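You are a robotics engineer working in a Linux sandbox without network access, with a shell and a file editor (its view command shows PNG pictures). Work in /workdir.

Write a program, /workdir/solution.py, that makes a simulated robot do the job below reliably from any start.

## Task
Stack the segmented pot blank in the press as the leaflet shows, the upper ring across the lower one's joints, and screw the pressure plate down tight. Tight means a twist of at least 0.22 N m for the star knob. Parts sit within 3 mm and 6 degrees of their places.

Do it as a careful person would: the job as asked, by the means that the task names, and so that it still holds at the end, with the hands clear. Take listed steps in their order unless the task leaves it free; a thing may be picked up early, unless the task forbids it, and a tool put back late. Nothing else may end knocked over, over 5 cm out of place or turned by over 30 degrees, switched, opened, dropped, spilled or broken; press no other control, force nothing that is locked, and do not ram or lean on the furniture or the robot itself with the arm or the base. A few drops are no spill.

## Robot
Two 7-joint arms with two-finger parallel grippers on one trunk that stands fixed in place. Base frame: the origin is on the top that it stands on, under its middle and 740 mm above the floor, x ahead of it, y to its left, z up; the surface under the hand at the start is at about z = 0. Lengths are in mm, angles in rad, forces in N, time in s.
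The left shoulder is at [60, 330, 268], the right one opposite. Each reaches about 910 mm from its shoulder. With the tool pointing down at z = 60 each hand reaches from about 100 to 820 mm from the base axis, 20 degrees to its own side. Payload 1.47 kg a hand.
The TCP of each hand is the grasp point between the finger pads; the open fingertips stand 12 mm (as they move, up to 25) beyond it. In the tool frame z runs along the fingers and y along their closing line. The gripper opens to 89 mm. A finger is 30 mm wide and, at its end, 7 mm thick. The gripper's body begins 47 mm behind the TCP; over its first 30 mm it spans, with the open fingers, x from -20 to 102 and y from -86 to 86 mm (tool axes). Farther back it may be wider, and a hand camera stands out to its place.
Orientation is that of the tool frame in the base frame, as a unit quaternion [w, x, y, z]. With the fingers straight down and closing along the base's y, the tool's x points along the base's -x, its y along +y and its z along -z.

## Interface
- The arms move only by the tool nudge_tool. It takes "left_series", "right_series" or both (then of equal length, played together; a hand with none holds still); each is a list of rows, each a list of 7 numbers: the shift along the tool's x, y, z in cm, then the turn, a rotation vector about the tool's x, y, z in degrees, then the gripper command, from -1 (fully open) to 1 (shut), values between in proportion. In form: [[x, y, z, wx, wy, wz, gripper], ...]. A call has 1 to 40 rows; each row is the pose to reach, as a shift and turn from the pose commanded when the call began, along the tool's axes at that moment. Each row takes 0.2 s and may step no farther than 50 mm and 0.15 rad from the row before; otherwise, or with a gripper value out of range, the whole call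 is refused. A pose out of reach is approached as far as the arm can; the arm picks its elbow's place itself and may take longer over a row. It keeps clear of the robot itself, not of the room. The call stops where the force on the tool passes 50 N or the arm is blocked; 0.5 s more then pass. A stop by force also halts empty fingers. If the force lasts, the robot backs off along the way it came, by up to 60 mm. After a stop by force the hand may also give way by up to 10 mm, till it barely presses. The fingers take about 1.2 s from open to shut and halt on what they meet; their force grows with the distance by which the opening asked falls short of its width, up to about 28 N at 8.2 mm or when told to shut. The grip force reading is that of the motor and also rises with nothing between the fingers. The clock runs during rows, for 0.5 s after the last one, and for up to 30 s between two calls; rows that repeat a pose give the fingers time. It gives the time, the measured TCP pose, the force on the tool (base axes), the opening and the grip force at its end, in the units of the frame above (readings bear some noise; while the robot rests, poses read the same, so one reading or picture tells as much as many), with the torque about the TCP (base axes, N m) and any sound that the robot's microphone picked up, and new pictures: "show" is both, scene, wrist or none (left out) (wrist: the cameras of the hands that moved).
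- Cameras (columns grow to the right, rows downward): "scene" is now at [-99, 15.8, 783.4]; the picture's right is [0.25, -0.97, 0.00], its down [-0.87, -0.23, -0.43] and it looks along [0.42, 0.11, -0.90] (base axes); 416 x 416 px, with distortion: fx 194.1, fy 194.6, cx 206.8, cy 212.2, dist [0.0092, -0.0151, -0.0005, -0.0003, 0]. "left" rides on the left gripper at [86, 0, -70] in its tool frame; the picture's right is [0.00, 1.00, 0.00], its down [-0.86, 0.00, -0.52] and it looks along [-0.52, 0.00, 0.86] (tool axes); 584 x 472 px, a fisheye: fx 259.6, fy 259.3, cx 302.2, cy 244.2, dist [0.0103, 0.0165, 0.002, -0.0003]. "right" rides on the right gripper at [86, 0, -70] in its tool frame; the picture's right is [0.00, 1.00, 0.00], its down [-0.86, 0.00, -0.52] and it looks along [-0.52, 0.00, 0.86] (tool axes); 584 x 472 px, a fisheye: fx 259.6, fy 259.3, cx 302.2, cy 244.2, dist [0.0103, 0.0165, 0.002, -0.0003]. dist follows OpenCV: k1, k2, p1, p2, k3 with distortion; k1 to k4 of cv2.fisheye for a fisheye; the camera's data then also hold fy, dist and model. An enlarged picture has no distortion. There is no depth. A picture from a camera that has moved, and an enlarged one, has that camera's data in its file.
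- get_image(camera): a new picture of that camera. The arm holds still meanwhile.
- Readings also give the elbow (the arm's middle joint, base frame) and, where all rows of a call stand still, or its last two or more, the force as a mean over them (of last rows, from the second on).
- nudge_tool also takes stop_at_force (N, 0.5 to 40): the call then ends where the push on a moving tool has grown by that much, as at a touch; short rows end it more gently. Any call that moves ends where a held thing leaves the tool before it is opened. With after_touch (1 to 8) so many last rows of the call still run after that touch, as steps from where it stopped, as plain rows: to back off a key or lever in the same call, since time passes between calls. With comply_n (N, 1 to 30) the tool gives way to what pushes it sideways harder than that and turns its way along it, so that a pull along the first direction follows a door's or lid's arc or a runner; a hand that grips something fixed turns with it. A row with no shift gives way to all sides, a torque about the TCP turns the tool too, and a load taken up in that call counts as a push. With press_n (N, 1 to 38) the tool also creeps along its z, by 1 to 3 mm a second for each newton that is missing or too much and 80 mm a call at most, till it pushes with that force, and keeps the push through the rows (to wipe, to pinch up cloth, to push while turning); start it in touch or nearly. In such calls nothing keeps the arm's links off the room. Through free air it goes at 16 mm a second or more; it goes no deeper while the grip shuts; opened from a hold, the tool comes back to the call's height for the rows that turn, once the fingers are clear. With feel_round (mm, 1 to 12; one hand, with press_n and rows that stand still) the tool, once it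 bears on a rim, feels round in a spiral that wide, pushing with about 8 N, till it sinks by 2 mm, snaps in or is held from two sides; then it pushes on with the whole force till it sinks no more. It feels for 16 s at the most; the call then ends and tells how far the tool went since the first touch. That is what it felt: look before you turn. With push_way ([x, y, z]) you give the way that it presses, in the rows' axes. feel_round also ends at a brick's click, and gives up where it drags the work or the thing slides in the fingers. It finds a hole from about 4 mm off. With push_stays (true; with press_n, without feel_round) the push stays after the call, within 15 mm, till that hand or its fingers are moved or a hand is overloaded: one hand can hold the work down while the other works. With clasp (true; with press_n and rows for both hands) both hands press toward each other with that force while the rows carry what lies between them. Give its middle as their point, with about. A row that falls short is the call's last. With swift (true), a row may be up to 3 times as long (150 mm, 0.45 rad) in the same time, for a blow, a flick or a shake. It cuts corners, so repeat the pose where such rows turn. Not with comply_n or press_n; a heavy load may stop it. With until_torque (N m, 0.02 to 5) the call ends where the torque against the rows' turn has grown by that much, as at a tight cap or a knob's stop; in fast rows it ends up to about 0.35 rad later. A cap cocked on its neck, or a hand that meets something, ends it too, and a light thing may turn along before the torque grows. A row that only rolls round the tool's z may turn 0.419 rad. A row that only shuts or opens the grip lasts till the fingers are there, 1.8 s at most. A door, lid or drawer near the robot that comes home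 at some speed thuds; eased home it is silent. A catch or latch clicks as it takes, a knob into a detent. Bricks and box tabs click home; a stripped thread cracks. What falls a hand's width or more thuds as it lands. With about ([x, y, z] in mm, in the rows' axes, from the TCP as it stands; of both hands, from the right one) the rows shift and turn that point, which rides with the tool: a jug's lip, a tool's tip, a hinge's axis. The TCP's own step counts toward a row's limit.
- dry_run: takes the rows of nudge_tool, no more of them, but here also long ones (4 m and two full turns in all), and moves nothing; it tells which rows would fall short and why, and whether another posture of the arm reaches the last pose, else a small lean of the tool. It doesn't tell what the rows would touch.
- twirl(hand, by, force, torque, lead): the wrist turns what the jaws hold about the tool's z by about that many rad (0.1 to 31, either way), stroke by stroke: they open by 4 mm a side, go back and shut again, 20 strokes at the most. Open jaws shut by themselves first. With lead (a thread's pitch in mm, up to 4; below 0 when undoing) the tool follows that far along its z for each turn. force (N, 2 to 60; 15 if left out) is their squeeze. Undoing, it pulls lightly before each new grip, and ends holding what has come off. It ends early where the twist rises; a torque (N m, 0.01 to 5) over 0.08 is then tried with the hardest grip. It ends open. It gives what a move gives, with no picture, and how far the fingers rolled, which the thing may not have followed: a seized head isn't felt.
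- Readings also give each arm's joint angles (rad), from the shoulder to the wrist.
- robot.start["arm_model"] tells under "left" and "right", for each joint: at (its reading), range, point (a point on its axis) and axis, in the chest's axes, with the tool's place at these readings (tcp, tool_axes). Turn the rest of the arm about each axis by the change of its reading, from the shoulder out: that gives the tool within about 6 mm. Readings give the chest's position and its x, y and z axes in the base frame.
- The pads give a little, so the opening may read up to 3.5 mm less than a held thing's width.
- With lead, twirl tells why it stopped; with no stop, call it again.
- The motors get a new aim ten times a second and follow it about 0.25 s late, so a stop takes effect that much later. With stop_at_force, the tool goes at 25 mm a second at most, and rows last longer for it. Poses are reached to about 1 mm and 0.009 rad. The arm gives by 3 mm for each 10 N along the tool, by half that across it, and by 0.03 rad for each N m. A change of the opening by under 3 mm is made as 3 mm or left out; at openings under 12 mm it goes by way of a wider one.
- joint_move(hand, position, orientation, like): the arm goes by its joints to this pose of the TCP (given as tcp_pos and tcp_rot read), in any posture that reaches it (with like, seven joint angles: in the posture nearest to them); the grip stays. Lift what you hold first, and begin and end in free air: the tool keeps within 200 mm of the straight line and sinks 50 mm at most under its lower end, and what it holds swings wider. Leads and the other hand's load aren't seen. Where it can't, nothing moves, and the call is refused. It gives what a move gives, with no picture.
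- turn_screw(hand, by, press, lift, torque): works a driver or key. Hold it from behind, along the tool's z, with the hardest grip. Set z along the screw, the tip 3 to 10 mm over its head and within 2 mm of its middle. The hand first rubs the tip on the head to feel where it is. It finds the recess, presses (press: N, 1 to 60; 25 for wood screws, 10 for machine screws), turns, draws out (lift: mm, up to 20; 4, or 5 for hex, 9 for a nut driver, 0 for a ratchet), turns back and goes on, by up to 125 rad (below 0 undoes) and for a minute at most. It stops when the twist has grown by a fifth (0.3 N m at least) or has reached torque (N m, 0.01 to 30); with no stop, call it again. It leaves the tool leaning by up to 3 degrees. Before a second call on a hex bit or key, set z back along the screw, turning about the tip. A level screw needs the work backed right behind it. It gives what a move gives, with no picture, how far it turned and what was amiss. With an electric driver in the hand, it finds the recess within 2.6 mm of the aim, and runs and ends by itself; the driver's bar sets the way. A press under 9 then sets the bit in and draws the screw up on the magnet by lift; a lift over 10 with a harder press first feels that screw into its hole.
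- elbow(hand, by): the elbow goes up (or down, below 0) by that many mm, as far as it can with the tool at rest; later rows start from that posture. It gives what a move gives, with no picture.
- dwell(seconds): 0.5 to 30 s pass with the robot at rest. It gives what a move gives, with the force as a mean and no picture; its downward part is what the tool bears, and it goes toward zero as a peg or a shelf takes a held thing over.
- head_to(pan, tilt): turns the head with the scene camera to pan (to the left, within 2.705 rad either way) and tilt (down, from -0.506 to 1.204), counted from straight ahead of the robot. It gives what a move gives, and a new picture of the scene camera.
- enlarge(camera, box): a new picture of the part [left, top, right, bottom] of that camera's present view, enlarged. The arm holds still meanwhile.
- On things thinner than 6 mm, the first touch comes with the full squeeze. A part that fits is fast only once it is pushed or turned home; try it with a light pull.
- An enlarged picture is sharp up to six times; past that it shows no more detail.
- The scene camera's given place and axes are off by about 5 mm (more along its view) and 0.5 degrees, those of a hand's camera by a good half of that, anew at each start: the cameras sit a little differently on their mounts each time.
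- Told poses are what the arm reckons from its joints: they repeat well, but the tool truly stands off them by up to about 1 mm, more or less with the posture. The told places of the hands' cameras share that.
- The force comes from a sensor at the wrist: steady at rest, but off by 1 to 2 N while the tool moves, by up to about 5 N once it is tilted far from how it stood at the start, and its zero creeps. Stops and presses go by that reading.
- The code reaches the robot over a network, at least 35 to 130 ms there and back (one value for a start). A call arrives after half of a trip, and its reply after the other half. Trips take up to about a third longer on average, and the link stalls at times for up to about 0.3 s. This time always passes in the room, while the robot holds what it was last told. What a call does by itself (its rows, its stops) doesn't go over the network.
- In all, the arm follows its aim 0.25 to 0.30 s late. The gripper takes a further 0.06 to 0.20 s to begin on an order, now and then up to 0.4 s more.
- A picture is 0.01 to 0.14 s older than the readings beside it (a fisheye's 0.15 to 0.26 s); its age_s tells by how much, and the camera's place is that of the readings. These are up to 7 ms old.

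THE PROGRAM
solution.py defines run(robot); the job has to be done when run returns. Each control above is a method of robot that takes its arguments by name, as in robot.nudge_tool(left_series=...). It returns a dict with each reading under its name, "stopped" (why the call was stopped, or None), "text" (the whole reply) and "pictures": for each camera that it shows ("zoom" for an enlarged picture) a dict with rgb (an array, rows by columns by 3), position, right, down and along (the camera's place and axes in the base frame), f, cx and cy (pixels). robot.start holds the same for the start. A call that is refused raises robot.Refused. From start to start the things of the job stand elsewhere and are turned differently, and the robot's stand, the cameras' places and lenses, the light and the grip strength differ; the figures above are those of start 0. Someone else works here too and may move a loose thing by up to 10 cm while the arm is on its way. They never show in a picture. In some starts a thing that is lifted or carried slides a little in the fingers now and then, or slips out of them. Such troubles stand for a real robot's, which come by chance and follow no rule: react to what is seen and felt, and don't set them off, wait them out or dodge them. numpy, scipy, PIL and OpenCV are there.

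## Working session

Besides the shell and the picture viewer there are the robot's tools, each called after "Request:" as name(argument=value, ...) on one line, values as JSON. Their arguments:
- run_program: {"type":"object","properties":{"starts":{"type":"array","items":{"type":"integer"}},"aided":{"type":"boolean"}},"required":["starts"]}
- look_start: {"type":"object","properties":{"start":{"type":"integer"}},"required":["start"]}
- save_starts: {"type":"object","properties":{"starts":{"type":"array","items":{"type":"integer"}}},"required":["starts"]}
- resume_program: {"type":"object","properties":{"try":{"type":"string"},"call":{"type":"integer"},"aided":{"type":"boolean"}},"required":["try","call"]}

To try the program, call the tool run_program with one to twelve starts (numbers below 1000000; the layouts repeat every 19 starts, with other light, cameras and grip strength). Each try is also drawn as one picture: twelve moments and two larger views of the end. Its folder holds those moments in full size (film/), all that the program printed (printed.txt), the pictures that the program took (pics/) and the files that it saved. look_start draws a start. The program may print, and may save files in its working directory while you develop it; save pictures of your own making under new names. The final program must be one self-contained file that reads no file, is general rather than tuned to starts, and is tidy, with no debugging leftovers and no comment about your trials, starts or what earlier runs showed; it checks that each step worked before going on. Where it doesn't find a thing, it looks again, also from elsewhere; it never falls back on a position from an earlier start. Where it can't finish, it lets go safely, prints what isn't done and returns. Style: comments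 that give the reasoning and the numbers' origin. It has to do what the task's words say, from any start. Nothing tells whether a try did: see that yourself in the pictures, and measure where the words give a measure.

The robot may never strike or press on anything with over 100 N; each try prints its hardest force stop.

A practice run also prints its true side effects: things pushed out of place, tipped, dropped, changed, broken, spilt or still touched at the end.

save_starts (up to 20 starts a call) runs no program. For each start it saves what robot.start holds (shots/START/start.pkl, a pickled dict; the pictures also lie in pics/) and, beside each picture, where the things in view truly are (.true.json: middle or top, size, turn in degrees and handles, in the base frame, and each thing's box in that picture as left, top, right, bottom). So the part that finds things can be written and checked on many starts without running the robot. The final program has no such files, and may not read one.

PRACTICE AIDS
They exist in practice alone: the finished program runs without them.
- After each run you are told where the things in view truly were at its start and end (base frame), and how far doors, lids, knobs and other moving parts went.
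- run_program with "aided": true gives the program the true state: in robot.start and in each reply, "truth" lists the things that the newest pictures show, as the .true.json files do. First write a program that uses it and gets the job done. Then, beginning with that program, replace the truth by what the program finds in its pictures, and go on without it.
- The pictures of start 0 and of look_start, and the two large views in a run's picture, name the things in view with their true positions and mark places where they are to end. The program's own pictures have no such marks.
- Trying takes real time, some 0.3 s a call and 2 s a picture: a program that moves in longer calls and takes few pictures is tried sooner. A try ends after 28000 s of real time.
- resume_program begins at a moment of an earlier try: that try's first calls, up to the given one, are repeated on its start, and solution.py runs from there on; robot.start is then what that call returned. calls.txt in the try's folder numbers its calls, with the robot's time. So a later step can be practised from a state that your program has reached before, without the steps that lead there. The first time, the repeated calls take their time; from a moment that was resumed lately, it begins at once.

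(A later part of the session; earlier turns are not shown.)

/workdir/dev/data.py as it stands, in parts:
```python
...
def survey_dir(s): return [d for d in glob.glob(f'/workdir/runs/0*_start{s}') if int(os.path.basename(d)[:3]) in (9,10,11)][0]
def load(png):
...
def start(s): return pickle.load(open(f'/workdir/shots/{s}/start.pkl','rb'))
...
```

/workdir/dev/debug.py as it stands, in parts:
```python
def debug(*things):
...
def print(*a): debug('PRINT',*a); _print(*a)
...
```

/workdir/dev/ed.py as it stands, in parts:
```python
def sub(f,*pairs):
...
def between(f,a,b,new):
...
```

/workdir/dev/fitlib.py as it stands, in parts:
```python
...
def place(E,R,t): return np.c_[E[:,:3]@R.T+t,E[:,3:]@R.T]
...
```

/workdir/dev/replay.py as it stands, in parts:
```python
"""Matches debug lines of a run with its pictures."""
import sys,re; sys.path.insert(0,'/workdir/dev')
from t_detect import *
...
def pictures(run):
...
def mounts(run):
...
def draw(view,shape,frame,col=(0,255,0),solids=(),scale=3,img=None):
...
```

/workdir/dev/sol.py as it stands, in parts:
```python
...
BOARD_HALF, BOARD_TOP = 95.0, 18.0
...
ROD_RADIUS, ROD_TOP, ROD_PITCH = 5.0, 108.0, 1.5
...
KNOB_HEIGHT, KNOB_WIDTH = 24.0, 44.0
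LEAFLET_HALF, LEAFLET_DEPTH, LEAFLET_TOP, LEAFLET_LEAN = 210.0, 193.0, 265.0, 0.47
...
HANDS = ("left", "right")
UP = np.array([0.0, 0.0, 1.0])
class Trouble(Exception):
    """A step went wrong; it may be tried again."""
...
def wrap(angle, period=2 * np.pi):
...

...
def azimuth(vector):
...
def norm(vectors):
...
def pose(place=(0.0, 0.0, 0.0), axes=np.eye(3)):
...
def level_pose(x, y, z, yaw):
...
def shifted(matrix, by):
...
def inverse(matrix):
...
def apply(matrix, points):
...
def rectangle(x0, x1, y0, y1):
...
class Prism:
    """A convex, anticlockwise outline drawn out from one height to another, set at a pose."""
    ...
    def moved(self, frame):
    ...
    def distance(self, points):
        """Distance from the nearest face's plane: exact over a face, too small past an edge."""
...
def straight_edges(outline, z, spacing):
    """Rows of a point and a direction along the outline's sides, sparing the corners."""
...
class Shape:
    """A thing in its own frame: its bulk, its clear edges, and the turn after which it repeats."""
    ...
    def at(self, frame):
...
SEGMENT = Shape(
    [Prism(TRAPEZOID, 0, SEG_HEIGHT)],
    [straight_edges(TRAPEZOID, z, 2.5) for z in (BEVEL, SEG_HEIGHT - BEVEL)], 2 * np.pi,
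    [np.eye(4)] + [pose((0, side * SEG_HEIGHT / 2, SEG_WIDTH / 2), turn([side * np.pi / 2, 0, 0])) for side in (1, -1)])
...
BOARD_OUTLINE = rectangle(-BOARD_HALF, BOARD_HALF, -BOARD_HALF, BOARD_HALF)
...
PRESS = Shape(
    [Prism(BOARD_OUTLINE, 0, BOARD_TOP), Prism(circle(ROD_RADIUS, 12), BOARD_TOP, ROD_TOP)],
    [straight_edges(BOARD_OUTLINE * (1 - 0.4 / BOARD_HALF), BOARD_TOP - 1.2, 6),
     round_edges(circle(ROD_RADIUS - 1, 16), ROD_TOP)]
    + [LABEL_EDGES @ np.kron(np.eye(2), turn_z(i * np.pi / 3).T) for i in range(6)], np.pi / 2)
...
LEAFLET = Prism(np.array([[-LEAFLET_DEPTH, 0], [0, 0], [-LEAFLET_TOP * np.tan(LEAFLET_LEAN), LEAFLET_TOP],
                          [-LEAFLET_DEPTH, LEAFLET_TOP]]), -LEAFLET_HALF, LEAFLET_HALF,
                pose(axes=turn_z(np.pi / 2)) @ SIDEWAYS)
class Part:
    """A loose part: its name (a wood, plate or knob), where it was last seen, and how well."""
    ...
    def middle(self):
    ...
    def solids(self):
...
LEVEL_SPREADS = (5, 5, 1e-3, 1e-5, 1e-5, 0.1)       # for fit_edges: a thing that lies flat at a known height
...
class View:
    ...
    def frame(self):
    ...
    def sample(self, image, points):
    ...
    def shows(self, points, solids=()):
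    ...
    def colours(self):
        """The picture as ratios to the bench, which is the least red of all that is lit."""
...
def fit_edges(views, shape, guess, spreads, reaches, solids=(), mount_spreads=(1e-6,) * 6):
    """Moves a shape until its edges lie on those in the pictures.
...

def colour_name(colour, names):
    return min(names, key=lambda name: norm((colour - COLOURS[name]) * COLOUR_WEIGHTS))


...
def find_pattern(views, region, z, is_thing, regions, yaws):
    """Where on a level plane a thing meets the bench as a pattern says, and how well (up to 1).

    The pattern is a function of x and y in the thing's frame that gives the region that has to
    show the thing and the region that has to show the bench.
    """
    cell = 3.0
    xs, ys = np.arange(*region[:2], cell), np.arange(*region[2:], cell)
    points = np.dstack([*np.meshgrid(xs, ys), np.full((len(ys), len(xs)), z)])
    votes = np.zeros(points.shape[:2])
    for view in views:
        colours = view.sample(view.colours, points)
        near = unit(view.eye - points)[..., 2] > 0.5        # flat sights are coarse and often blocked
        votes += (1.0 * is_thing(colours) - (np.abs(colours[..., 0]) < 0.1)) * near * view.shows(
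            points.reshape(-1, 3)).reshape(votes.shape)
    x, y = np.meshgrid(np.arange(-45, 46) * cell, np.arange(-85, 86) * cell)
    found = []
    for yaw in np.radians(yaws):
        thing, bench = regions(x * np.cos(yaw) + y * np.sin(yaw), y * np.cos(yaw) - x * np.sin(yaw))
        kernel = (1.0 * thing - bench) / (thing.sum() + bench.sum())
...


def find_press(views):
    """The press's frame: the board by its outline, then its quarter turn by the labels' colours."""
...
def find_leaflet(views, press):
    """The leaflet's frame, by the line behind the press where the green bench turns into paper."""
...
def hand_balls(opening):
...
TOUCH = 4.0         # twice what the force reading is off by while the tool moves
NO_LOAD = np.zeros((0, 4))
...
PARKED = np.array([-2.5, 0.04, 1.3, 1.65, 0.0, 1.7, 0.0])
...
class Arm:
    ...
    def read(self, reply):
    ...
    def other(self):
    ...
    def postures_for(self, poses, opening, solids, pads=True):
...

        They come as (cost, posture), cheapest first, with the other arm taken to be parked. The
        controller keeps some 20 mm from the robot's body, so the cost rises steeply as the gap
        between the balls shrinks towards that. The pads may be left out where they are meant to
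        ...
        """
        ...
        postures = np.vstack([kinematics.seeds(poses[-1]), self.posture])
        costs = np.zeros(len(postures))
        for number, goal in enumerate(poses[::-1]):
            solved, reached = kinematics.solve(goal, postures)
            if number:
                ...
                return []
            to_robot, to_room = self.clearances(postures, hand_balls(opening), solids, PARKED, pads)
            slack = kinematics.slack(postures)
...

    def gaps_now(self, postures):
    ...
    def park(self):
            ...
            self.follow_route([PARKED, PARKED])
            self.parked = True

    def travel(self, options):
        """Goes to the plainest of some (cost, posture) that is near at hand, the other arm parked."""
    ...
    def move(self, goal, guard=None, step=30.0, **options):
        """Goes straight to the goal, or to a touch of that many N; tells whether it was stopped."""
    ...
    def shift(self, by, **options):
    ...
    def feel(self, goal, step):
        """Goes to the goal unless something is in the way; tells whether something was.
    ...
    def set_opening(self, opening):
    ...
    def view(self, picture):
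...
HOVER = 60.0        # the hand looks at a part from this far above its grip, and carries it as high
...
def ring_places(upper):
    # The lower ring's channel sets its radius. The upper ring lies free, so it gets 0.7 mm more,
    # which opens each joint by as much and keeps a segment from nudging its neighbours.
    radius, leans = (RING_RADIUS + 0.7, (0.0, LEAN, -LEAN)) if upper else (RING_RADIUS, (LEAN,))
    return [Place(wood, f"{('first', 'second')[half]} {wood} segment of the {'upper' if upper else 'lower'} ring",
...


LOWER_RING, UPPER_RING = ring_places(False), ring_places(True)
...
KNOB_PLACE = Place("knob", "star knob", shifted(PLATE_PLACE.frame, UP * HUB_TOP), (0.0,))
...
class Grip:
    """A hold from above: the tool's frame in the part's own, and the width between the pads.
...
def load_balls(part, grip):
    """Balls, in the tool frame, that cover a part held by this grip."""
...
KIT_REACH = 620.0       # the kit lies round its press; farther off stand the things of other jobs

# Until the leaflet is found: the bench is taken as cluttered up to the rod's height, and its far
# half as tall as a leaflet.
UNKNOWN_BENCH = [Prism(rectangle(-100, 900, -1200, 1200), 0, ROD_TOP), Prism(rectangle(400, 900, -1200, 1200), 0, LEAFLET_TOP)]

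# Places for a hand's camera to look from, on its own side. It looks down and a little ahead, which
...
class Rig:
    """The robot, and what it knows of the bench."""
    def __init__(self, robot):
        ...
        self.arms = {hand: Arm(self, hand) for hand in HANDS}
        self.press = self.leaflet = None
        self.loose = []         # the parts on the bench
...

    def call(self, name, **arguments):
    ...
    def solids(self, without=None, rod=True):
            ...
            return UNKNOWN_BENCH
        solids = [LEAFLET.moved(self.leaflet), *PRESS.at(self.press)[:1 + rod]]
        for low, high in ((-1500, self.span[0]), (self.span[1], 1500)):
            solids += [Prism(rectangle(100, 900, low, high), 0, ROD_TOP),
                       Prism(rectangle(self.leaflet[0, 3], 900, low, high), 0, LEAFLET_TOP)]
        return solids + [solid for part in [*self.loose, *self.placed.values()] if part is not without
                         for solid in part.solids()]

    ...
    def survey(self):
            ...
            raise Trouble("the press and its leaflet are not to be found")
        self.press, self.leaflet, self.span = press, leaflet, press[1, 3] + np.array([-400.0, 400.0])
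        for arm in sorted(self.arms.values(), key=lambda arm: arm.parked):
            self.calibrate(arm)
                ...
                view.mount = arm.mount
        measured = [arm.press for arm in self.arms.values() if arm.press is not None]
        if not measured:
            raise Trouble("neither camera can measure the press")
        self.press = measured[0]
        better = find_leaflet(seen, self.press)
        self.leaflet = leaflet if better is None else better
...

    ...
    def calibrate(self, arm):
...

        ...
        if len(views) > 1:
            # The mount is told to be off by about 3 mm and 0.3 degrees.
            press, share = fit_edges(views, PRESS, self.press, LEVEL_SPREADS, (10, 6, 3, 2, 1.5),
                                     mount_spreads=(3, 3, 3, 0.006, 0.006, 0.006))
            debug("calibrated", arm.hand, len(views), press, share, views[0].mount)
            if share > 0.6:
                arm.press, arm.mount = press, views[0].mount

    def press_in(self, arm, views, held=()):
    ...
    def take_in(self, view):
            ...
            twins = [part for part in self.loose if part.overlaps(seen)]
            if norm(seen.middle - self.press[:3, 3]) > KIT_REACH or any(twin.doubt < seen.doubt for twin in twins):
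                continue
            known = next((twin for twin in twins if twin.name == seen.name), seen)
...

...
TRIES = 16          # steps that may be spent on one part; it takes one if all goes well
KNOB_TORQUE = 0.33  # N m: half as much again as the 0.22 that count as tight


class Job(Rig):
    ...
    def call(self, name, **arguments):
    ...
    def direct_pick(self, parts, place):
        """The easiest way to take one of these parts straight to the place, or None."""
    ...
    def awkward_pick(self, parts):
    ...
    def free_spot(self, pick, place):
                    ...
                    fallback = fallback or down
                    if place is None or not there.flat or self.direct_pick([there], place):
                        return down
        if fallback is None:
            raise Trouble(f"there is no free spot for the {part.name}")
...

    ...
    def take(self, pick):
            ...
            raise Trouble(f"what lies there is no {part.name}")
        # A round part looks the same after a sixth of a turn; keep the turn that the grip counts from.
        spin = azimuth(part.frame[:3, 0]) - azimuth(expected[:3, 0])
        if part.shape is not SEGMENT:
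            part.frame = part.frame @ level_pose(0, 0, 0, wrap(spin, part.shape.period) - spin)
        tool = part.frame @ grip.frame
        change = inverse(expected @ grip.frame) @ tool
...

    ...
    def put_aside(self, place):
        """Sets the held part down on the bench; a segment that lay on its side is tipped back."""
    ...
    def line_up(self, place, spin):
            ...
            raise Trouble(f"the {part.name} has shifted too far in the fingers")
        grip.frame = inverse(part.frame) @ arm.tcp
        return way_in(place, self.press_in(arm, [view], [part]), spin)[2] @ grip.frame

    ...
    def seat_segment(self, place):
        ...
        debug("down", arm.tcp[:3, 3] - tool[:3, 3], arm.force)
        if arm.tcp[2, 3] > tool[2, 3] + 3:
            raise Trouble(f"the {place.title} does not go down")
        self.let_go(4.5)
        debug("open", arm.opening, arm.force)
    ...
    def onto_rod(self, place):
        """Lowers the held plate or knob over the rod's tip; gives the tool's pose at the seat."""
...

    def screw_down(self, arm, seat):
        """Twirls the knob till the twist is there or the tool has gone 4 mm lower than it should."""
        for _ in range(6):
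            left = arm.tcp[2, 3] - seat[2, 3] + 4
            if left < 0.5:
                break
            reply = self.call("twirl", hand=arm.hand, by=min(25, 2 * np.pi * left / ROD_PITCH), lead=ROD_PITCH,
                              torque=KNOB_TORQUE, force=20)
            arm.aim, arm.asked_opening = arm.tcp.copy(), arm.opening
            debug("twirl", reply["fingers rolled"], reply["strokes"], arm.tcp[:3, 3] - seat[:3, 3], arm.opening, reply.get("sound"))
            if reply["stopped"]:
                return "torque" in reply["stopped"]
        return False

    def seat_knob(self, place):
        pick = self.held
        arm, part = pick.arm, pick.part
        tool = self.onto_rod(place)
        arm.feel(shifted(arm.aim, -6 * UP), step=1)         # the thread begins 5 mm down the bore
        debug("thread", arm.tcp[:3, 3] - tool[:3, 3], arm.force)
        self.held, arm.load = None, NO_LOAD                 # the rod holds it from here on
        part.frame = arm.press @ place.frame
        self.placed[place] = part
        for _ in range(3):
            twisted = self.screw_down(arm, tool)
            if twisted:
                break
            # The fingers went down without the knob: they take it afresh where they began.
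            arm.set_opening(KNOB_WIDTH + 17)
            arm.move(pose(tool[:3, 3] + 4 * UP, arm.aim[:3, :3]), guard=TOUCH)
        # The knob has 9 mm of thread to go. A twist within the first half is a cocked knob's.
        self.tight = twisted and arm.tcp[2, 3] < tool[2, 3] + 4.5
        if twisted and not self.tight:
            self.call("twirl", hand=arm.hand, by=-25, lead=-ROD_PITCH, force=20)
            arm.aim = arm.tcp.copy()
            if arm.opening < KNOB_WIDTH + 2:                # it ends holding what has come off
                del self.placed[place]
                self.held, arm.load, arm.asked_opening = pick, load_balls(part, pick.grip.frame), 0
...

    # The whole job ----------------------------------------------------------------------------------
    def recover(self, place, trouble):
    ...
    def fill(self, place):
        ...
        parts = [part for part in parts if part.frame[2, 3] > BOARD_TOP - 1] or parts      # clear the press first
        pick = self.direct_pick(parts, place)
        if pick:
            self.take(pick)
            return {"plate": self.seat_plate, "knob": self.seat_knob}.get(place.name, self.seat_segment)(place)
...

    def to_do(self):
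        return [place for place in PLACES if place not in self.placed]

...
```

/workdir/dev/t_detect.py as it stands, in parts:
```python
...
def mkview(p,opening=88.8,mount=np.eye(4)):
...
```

```bash
cd /workdir && cat > dev/t_calib.py <<'EOF'
from replay import *
import sys
rng=np.random.default_rng(0)
def zooms(run):
    P=pictures(run); return [f for t,f in P if t<80 and 'zoom' in f]
if __name__=='__main__':
  run='runs/018_start14'; Z=zooms(run); print(Z)
  V=[mkview(load(f)) for t,f in pictures(run)[:4]]; V+= [mkview(load(run+f'/pics/000_{h}.png')) for h in HANDS]
  p0=find_press(V); print(p0[:3,3],np.degrees(azimuth(p0[:3,0])))
  for g in (p0,level_pose(300.9,40.7,0,0)):
    W=[mkview(load(f)) for f in Z[3:6]]
    p,sh=fit_edges(W,PRESS,g,LEVEL_SPREADS,(10,6,3,2,1.5),mount_spreads=(3,3,3,.006,.006,.006)); print(p[:3,3],sh,W[0].mount[:3,3])
    ims=[draw(v,PRESS,p,scale=1) for v in W]
    cv2.imwrite('/tmp/c%d.png'%(g is p0),np.hstack([cv2.resize(i,(600,int(600*i.shape[0]/i.shape[1])))[:500] if i.shape[0]*600/i.shape[1]>=500 else cv2.copyMakeBorder(cv2.resize(i,(600,int(600*i.shape[0]/i.shape[1]))),0,500-int(600*i.shape[0]/i.shape[1]),0,0,0) for i in ims]))
EOF
python dev/t_calib.py
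```

```text
['runs/018_start14/pics/025_zoom.png', 'runs/018_start14/pics/029_zoom.png', 'runs/018_start14/pics/032_zoom.png', 'runs/018_start14/pics/040_zoom.png', 'runs/018_start14/pics/044_zoom.png', 'runs/018_start14/pics/048_zoom.png']
[296.3   46.15   0.  ] 0.09751860576618096
[298.2   43.12   0.  ] 0.5637065637065637 [-4.02  0.05  1.67]
[299.83  40.58   0.  ] 0.9160206718346253 [-6.82  0.63  2.14]
```

View /tmp/c1.png

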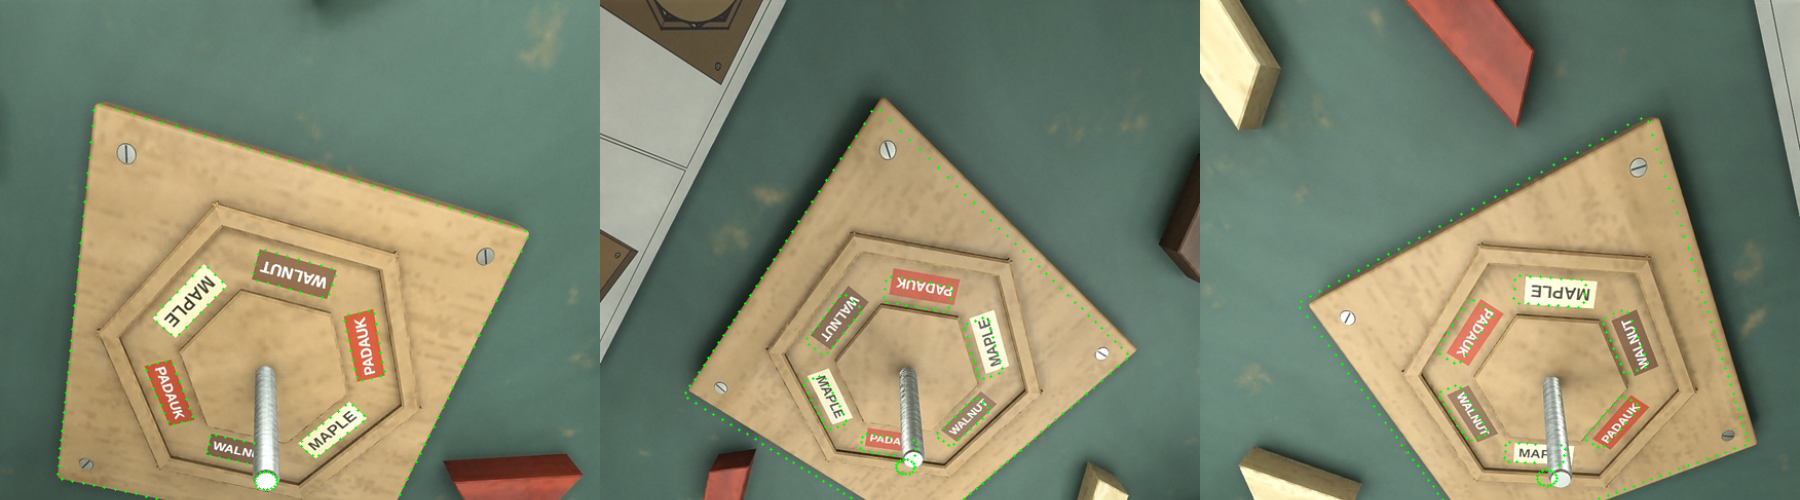

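```bash
cd /workdir && nproc && cat > dev/t_calib2.py <<'EOF'
from t_calib import *
from multiprocessing import Pool
BOARD=Shape(PRESS.solids,[straight_edges(BOARD_OUTLINE*(1-0.4/BOARD_HALF),BOARD_TOP-1.2,6)],np.pi/2)
MS=(3,3,3,.006,.006,.006)
def A(W,g): return fit_edges(W,PRESS,g,LEVEL_SPREADS,(10,6,3,2,1.5),mount_spreads=MS)
def B(W,g): return fit_edges(W,PRESS,g,LEVEL_SPREADS,(18,14,10,8,6,4,3,2,1.5),mount_spreads=MS)
def C(W,g):
    g=fit_edges(W,BOARD,g,LEVEL_SPREADS,(18,12,6),mount_spreads=(4,4,4,1e-6,1e-6,1e-6))[0]
    return fit_edges(W,PRESS,g,LEVEL_SPREADS,(6,3,2,1.5),mount_spreads=MS)
def job(a):
    run,k=a; rng=np.random.default_rng(k); Z=zooms(run)[:6]; Z=[Z[:3],Z[3:]][k]
    if run.endswith('start2'): Z=Z[:3-k]
    M=mounts(run); p,m=M[('right','left')[k]]
    if run.endswith('14') and k: p,m=level_pose(299.8,40.6,0,0),pose((-6.8,0.6,2.1))
    pics=[load(f) for f in Z]; out=[]
    for i in range(5):
        g=p@level_pose(*rng.normal(size=2)*6,0,rng.normal()*0.02); m0=m@pose(rng.normal(size=3)*4.5)
        row=[]
        for F in (A,B,C):
            W=[mkview(q,mount=m0) for q in pics]; r,sh=F(W,g); row+=[norm(r[:2,3]-p[:2,3]),sh]
        out.append(row)
    return out
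if __name__=='__main__':
    R=np.array(sum(Pool(4).map(job,[(r,k) for r in glob.glob('runs/018_start*') for k in (0,1)]),[]))
    for i,n in enumerate('ABC'):
        e,sh=R[:,2*i],R[:,2*i+1]; bad=e>0.7; print(n,bad.sum(),'of',len(e),'bad shares',np.sort(sh[bad])[-6:],'errs',np.sort(e[bad])[:6],'good min share',sh[~bad].min())
EOF
time OMP_NUM_THREADS=1 python dev/t_calib2.py
```

```text
2
A 34 of 120 bad shares [0.49 0.49 0.5  0.53 0.54 0.56] errs [2.47 3.02 3.2  3.48 3.8  4.11] good min share 0.7836107554417413
B 0 of 120 bad shares [] errs [] good min share 0.7759282970550576
C 0 of 120 bad shares [] errs [] good min share 0.7900128040973111
real	0m18.737s
user	0m35.841s
sys	0m0.881s
```

```bash
cd /workdir && for d in runs/01[2-8]_start*; do awk -v d=$(basename $d) '/ pick /{p=$0} /gripped/{g=$1} /left the tool|slipped/{ if(!(g in seen)){seen[g]=1; split(p,a,"("); split(a[2],b,"|"); sub(/.*left the tool/,""); print d, "grip t",g, substr(p,index(p,"pick"),22), b[1], $0; getline; getline; getline; print "      ->", substr($0,1,110)}}' $d/debug.txt; done
```

```text
013_start1 grip t 249 pick padauk left <0.00 348.4 382.7 0.0   3 <[351.3 386.9 98.3] [-0.2 0.1 0.1]>
      -> 264 gripped 23.90 [-0.2 -0.3 0.3] [0.0 0.3 -0.1]
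013_start1 grip t 486 pick padauk right <3.1 361.8 218.2 0.0   0 <[295.0 132.2 131.5] [-0.6 0.2 -0.1]>
      -> 503 gripped 23.90 [0.1 -0.5 -0.3] [0.0 -0.8 0.3]
018_start1 grip t 272 pick padauk left <0.00 348.1 382.0 0.0   2 <[350.4 386.6 97.6] [-0.4 -0.2 0.4]>
      -> 282 pick padauk left <0.00 0.28 0.00 None> 41.00 0.16 (348.6 382.4 0.0 | -0.0 0.0 57.0) 2.91
018_start1 grip t 690 pick knob right <0.00  181.4 350.4 0.0   0 <[299.6 352.2 91.6] [4.8 -2.1 0.1]>
      -> 711 pick knob left <0.00 0.00 0.00 None> 61.00 2.67 (213.0 359.0 0.0 | 0.0 0.0 44.5) 3.12
018_start2 grip t 510 pick padauk right <3.1 205.5 -731.5 -0.0   0 <[376.7 -578.3 117.1] [3.7 4.4 0.7]>
      -> 522 pick padauk right <3.14 0.00 0.00 6.00> 39.00 0.00 (342.4 -609.5 12.0 | -18.2 117.8 -117.8) 3.32
018_start5 grip t 458 pick maple left <3.14  437.8 629.9 0.0   0 <[493.5 479.1 111.5] [1.8 -5.8 -0.2]>
      -> 472 pick maple left <0.00 0.00 0.00 None> 41.00 0.00 (471.1 560.1 0.0 | 0.0 0.0 81.3) 3.46
018_start6 grip t 616 pick padauk left <0 0. 367.1 -129.7 0.0   2 <[385.5 -149.1 95.1] [0.1 0.3 -0.3]>
      -> 632 pick padauk left <3.14 0.00 0.00 None> 30.00 2.97 (369.1 -131.8 0.0 | -0.0 -0.0 -34.4) 2.51
```

```bash
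cd /workdir && cat > /tmp/e2.py <<'EOF'
import sys; sys.path.insert(0,'/workdir/dev')
from ed import *
s=open('src/20_vision.py').read()
s+='''

def find_wall(views, leaflet):
    """The x up to which there is no wall: as far back as the leaflet stands or the bench shows."""
    x, y = np.meshgrid(np.arange(0, 300, 3.0) + LEAFLET_DEPTH, np.arange(-600, 600, 10.0))
    points = leaflet[:3, 3] + np.c_[x.ravel(), y.ravel(), np.zeros(x.size)]
    bench = np.any([is_bench(view.sample(view.colours, points)) & view.shows(points) for view in views], axis=0)
    return leaflet[0, 3] + x[0, np.argmin(bench.reshape(x.shape).sum(0) > 15)]      # 15 points are 150 mm
'''
open('src/20_vision.py','w').write(s)
sub('20_vision.py',
 ('''def colour_name(colour, names):''','''def is_bench(colours):
    return np.abs(colours[..., 0]) < 0.1


def colour_name(colour, names):'''),
 ("(1.0 * is_thing(colours) - (np.abs(colours[..., 0]) < 0.1))","(1.0 * is_thing(colours) - is_bench(colours))"))
sub('60_bench.py',
 ('''# Until the leaflet is found: the bench is taken as cluttered up to the rod's height, and its far
# half as tall as a leaflet.
UNKNOWN_BENCH = [Prism(rectangle(-100, 900, -1200, 1200), 0, ROD_TOP), Prism(rectangle(400, 900, -1200, 1200), 0, LEAFLET_TOP)]
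''','''
def all_behind(x, top=1500.0, sides=(-1500.0, 1500.0)):
    return Prism(rectangle(x, 1500, *sides), 0, top)


# Until they are found: things as tall as the rod may stand anywhere, a leaflet on the bench's far
# half, and the wall no farther off than the survey needs it to be.
UNKNOWN_BENCH = [all_behind(-100, ROD_TOP), all_behind(400, LEAFLET_TOP), all_behind(640)]
'''),
 ("self.press = self.leaflet = None","self.press = self.leaflet = self.wall = None"),
 ('''        solids = [LEAFLET.moved(self.leaflet), *PRESS.at(self.press)[:1 + rod]]
        for low, high in ((-1500, self.span[0]), (self.span[1], 1500)):
            solids += [Prism(rectangle(100, 900, low, high), 0, ROD_TOP),
                       Prism(rectangle(self.leaflet[0, 3], 900, low, high), 0, LEAFLET_TOP)]
''','''        solids = [LEAFLET.moved(self.leaflet), *PRESS.at(self.press)[:1 + rod], all_behind(self.wall)]
        for sides in ((-1500, self.span[0]), (self.span[1], 1500)):     # the kits of other jobs, with their leaflets
            solids += [all_behind(100, ROD_TOP, sides), all_behind(self.leaflet[0, 3], LEAFLET_TOP, sides)]
'''),
 ('''        self.press, self.leaflet, self.span = press, leaflet, press[1, 3] + np.array([-400.0, 400.0])
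''','''        self.press, self.leaflet, self.wall = press, leaflet, find_wall(seen, leaflet)
        self.span = press[1, 3] + np.array([-400.0, 400.0])
        debug("wall", self.wall - press[0, 3])
'''),
 ('''        measured = [arm.press for arm in self.arms.values() if arm.press is not None]
        if not measured:
            raise Trouble("neither camera can measure the press")
        self.press = measured[0]
''','''        if all(arm.press is None for arm in self.arms.values()):
            raise Trouble("neither camera can measure the press")
'''),
 ('''            # The mount is told to be off by about 3 mm and 0.3 degrees.
            press, share = fit_edges(views, PRESS, self.press, LEVEL_SPREADS, (10, 6, 3, 2, 1.5),
''','''            # The mount is told to be off by about 3 mm and 0.3 degrees. A true fit finds four fifths
            # of the edges, one that suits only one of the pictures about half.
            press, share = fit_edges(views, PRESS, self.press, LEVEL_SPREADS, (18, 14, 10, 8, 6, 4, 3, 2, 1.5),
'''),
 ('''            if share > 0.6:
                arm.press, arm.mount = press, views[0].mount
''','''            if share > 0.67:
                self.press, arm.press, arm.mount = press, press, views[0].mount
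'''),
 ('''            if norm(seen.middle - self.press[:3, 3]) > KIT_REACH or any(twin.doubt < seen.doubt for twin in twins):
''','''            outside = norm(seen.middle - self.press[:3, 3]) > KIT_REACH or seen.middle[0] > self.wall - 25
            if outside or any(twin.doubt < seen.doubt for twin in twins):
'''))
sub('40_motion.py',
 ('''        They come as (cost, posture), cheapest first, with the other arm taken to be parked. The
''','''        They come as (cost, posture), cheapest first, with the other arm as it will be parked. The
'''),
 ('''        costs = np.zeros(len(postures))
''','''        costs = np.zeros(len(postures))
        parked = self.other.posture if self.other.parked else PARKED
'''),
 ("hand_balls(opening), solids, PARKED, pads)","hand_balls(opening), solids, parked, pads)"),
 ('''            self.parked = True
''','''            self.parked = True
            debug("parked", self.hand, np.round(self.posture, 2).tolist())
'''))
sub('50_plan.py',
 ('''so it gets 0.7 mm more,''','''so it gets 0.5 mm more,'''),("RING_RADIUS + 0.7","RING_RADIUS + 0.5"))
between('70_job.py','    def screw_down(self, arm, seat):','    # The whole job','''    def screw_down(self, arm, seat):
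        """Twirls the knob till the twist is there; gives the angle that took, or None."""
        rolled = 0.0
        while rolled < 2 * KNOB_TURNS:
            reply = self.call("twirl", hand=arm.hand, by=25, lead=ROD_PITCH, torque=KNOB_TORQUE, force=20)
            arm.aim, arm.asked_opening = arm.tcp.copy(), arm.opening
            rolled += max(reply["fingers rolled"], 1.0)
            debug("twirl", reply["fingers rolled"], reply["strokes"], arm.tcp[:3, 3] - seat[:3, 3], arm.opening)
            if "torque" in (reply["stopped"] or ""):
                return rolled
            # The open hand drifts from stroke to stroke: back to where the knob should be by now.
            to_go = max(KNOB_TURNS - rolled, 0) * ROD_PITCH / (2 * np.pi)
            arm.move(pose(seat[:3, 3] + to_go * UP, arm.aim[:3, :3]), guard=TOUCH)
        return None

    def seat_knob(self, place):
        pick = self.held
        arm, part = pick.arm, pick.part
        tool = self.onto_rod(place)
        arm.feel(shifted(arm.aim, -6 * UP), step=1)         # the thread begins 5 mm down the bore
        debug("thread", arm.tcp[:3, 3] - tool[:3, 3], arm.force)
        self.held, arm.load = None, NO_LOAD                 # the rod holds it from here on
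        part.frame = arm.press @ place.frame
        self.placed[place] = part
        rolled = self.screw_down(arm, pose(np.r_[arm.tcp[:2, 3], tool[2, 3]]))
        self.tight = rolled is not None and rolled > 0.7 * KNOB_TURNS       # an earlier twist is a cocked knob's
        if rolled and not self.tight:
            self.call("twirl", hand=arm.hand, by=-31, lead=-ROD_PITCH, force=20)
            arm.aim = arm.tcp.copy()
            if arm.opening < KNOB_WIDTH + 2:                # it ends holding what has come off
                del self.placed[place]
                self.held, arm.load, arm.asked_opening = pick, load_balls(part, pick.grip.frame), 0
                raise Trouble("the knob jammed on the thread")
        arm.set_opening(KNOB_WIDTH + 21)
        arm.shift(HOVER * UP)

''')
sub('70_job.py',
 ('''KNOB_TORQUE = 0.33  # N m: half as much again as the 0.22 that count as tight
''','''CRAMPED = 5.0       # a pick that costs more comes so near the robot's body that it is often refused
KNOB_TORQUE = 0.33  # N m: half as much again as the 0.22 that count as tight
KNOB_TURNS = 2 * np.pi * (ROD_TOP - 5 - KNOB_PLACE.frame[2, 3]) / ROD_PITCH     # from the thread's start to the hub
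'''),
 ('''                    if place is None or not there.flat or self.direct_pick([there], place):
                        return down
''','''                    if place is None or not there.flat:
                        return down
                    onward = self.direct_pick([there], place)
                    if onward and onward.cost < CRAMPED:
                        return down
'''),
 ('''        # A round part looks the same after a sixth of a turn; keep the turn that the grip counts from.
        spin = azimuth(part.frame[:3, 0]) - azimuth(expected[:3, 0])
        if part.shape is not SEGMENT:
            part.frame = part.frame @ level_pose(0, 0, 0, wrap(spin, part.shape.period) - spin)
''','''        # A round part looks the same after a sixth of a turn, a segment on its side after half of
        # one: keep the turn that the grip counts from.
        spin = azimuth(part.frame[:3, 0]) - azimuth(expected[:3, 0])
        back = wrap(spin, part.shape.period if part.flat else np.pi) - spin
        part.frame = level_pose(*part.middle, back) @ shifted(part.frame, -part.middle)
'''),
 ('''        grip.frame = inverse(part.frame) @ arm.tcp
''','''        part.frame[2, 3] = min(part.frame[2, 3], (arm.tcp @ inverse(grip.frame))[2, 3] + 0.5)
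        grip.frame = inverse(part.frame) @ arm.tcp
'''),
 ('''        if arm.tcp[2, 3] > tool[2, 3] + 3:
            raise Trouble(f"the {place.title} does not go down")
''','''        if arm.tcp[2, 3] > tool[2, 3] + 4.5:        # from less, it slides off the channel's sloped wall
            raise Trouble(f"the {place.title} does not go down")
'''))
between('70_job.py','''        pick = self.direct_pick(parts, place)
        if pick:
            self.take(pick)''','    def to_do(self):','''        direct = self.direct_pick(parts, place)
        awkward = None if direct and direct.cost < CRAMPED else self.awkward_pick(parts)
        if direct and not (awkward and awkward.cost < direct.cost - 2):
            self.take(direct)
            {"plate": self.seat_plate, "knob": self.seat_knob}.get(place.name, self.seat_segment)(place)
        elif awkward:
            self.take(awkward)
            self.put_aside(place)
        else:
            for part in parts:
                part.failed.clear()
            raise Trouble(f"no {place.name} can be taken")

''')
EOF
python /tmp/e2.py && dev/build.sh dev/debug.py && cat > dev/t_wall2.py <<'EOF'
from replay import *
import sol; sol.debug=lambda *a:None
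class R:
    def __init__(s,st): s.start=st
for s in range(19):
    V=[mkview(load(f)) for f in sorted(glob.glob(survey_dir(s)+'/pics/0*_[lr]*.png'))]
    p=find_press(V); l=find_leaflet(V,p); rig=Rig(R(start(s)))
    print(s,round(find_wall(V,l)-p[0,3]),round(l[0,3]+LEAFLET_DEPTH-p[0,3]),[(a.tcp[:3,3].round(),np.round(a.gaps_now(a.posture[None]),0).ravel()) for a in rig.arms.values()])
EOF
python dev/t_wall2.py
```

```text
0 397 376 [(array([428., 177., 304.]), array([177.,  27.])), (array([ 421., -192.,  317.]), array([177.,  40.]))]
1 400 367 [(array([391.,  -6., 385.]), array([191., 204.])), (array([ 448., -399.,  302.]), array([184.,  25.]))]
2 403 322 [(array([463.,  -2., 301.]), array([181.,  23.])), (array([  69., -731.,  370.]), array([204., 358.]))]
3 403 373 [(array([376., 271., 354.]), array([134., 220.])), (array([462., -27., 324.]), array([134., 134.]))]
4 397 370 [(array([380.,  93., 386.]), array([130., 216.])), (array([ 325., -218.,  370.]), array([130., 271.]))]
5 400 370 [(array([382., 261., 302.]), array([146.,  25.])), (array([318., -38., 387.]), array([146., 279.]))]
6 403 373 [(array([463.,  17., 362.]), array([182., 134.])), (array([ 438., -442.,  361.]), array([198., 158.]))]
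7 400 364 [(array([354., 168., 347.]), array([ 83., 241.])), (array([ 378., -101.,  373.]), array([ 83., 217.]))]
8 400 358 [(array([368., 133., 342.]), array([160., 228.])), (array([ 411., -213.,  324.]), array([160., 185.]))]
9 397 358 [(array([352., 171., 397.]), array([ 73., 244.])), (array([383., -82., 363.]), array([ 73., 214.]))]
10 394 370 [(array([463., -17., 352.]), array([184., 134.])), (array([ 210., -702.,  358.]), array([206., 346.]))]
11 397 376 [(array([318., -32., 374.]), array([198., 278.])), (array([ 348., -538.,  351.]), array([198., 249.]))]
12 400 367 [(array([319.,  27., 399.]), array([189., 277.])), (array([ 390., -422.,  293.]), array([164.,  16.]))]
13 409 352 [(array([456.,  82., 387.]), array([180., 141.])), (array([ 376., -270.,  342.]), array([180., 220.]))]
14 403 340 [(array([380.,  96., 304.]), array([197.,  26.])), (array([ 366., -284.,  367.]), array([182., 230.]))]
15 397 340 [(array([388.,  55., 327.]), array([126., 208.])), (array([ 382., -260.,  296.]), array([126.,  18.]))]
16 391 373 [(array([367., 282., 375.]), array([167., 229.])), (array([384., -78., 368.]), array([167., 212.]))]
17 403 376 [(array([386.,  67., 357.]), array([196., 210.])), (array([ 424., -367.,  322.]), array([167., 172.]))]
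18 406 352 [(array([420., 194., 290.]), array([149.,  13.])), (array([ 368., -133.,  336.]), array([149., 228.]))]
```

```bash
cd /workdir && cat > dev/t_rod.py <<'EOF'
from replay import *
rod=PRESS.solids[1]
for ring,pl in (('lower',LOWER_RING[0]),('upper',UPPER_RING[0])):
  part=Part('walnut',pl.frame)
  for lean in (0,8,16,30,-16,-30):
    g=Grip(part,0,np.radians(lean)); tool=part.frame@g.frame; row=[]
    for w in (24,30,41):
        b=hand_balls(w); d=rod.distance(apply(tool,b[:,:3])); p=apply(tool,b[:,:3])
        ex=np.hypot(np.maximum(norm(p[:,:2])-5,0),np.maximum(p[:,2]-108,0))-b[:,3]
        row.append('%5.1f (%2d)'%(ex.min(),ex.argmin()))
    print(ring,lean,*row)
EOF
python dev/t_rod.py; ls pics | head -20
```

```text
lower 0 -10.0 (22)  -8.0 (22) -11.0 (21)
lower 8  -5.2 (22)  -3.6 (21)  -7.4 (21)
lower 16   2.9 (22)   1.4 (21)  -1.1 (21)
lower 30  15.7 (21)  14.6 (21)  10.9 (19)
lower -16   2.9 (22)   1.4 (21)  -1.1 (21)
lower -30  11.6 ( 6)  11.6 ( 6)  10.9 (19)
upper 0  -1.7 (21)  -4.3 (21)  -7.2 (21)
upper 8  -0.2 (21)  -2.6 (21)  -6.0 (21)
upper 16   3.7 (21)   1.7 (21)  -0.8 (21)
upper 30  15.9 (21)  14.7 (21)  11.4 (19)
upper -16   3.7 (21)   1.7 (21)  -0.8 (21)
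upper -30  15.9 (21)  14.7 (21)  11.4 (19)
```

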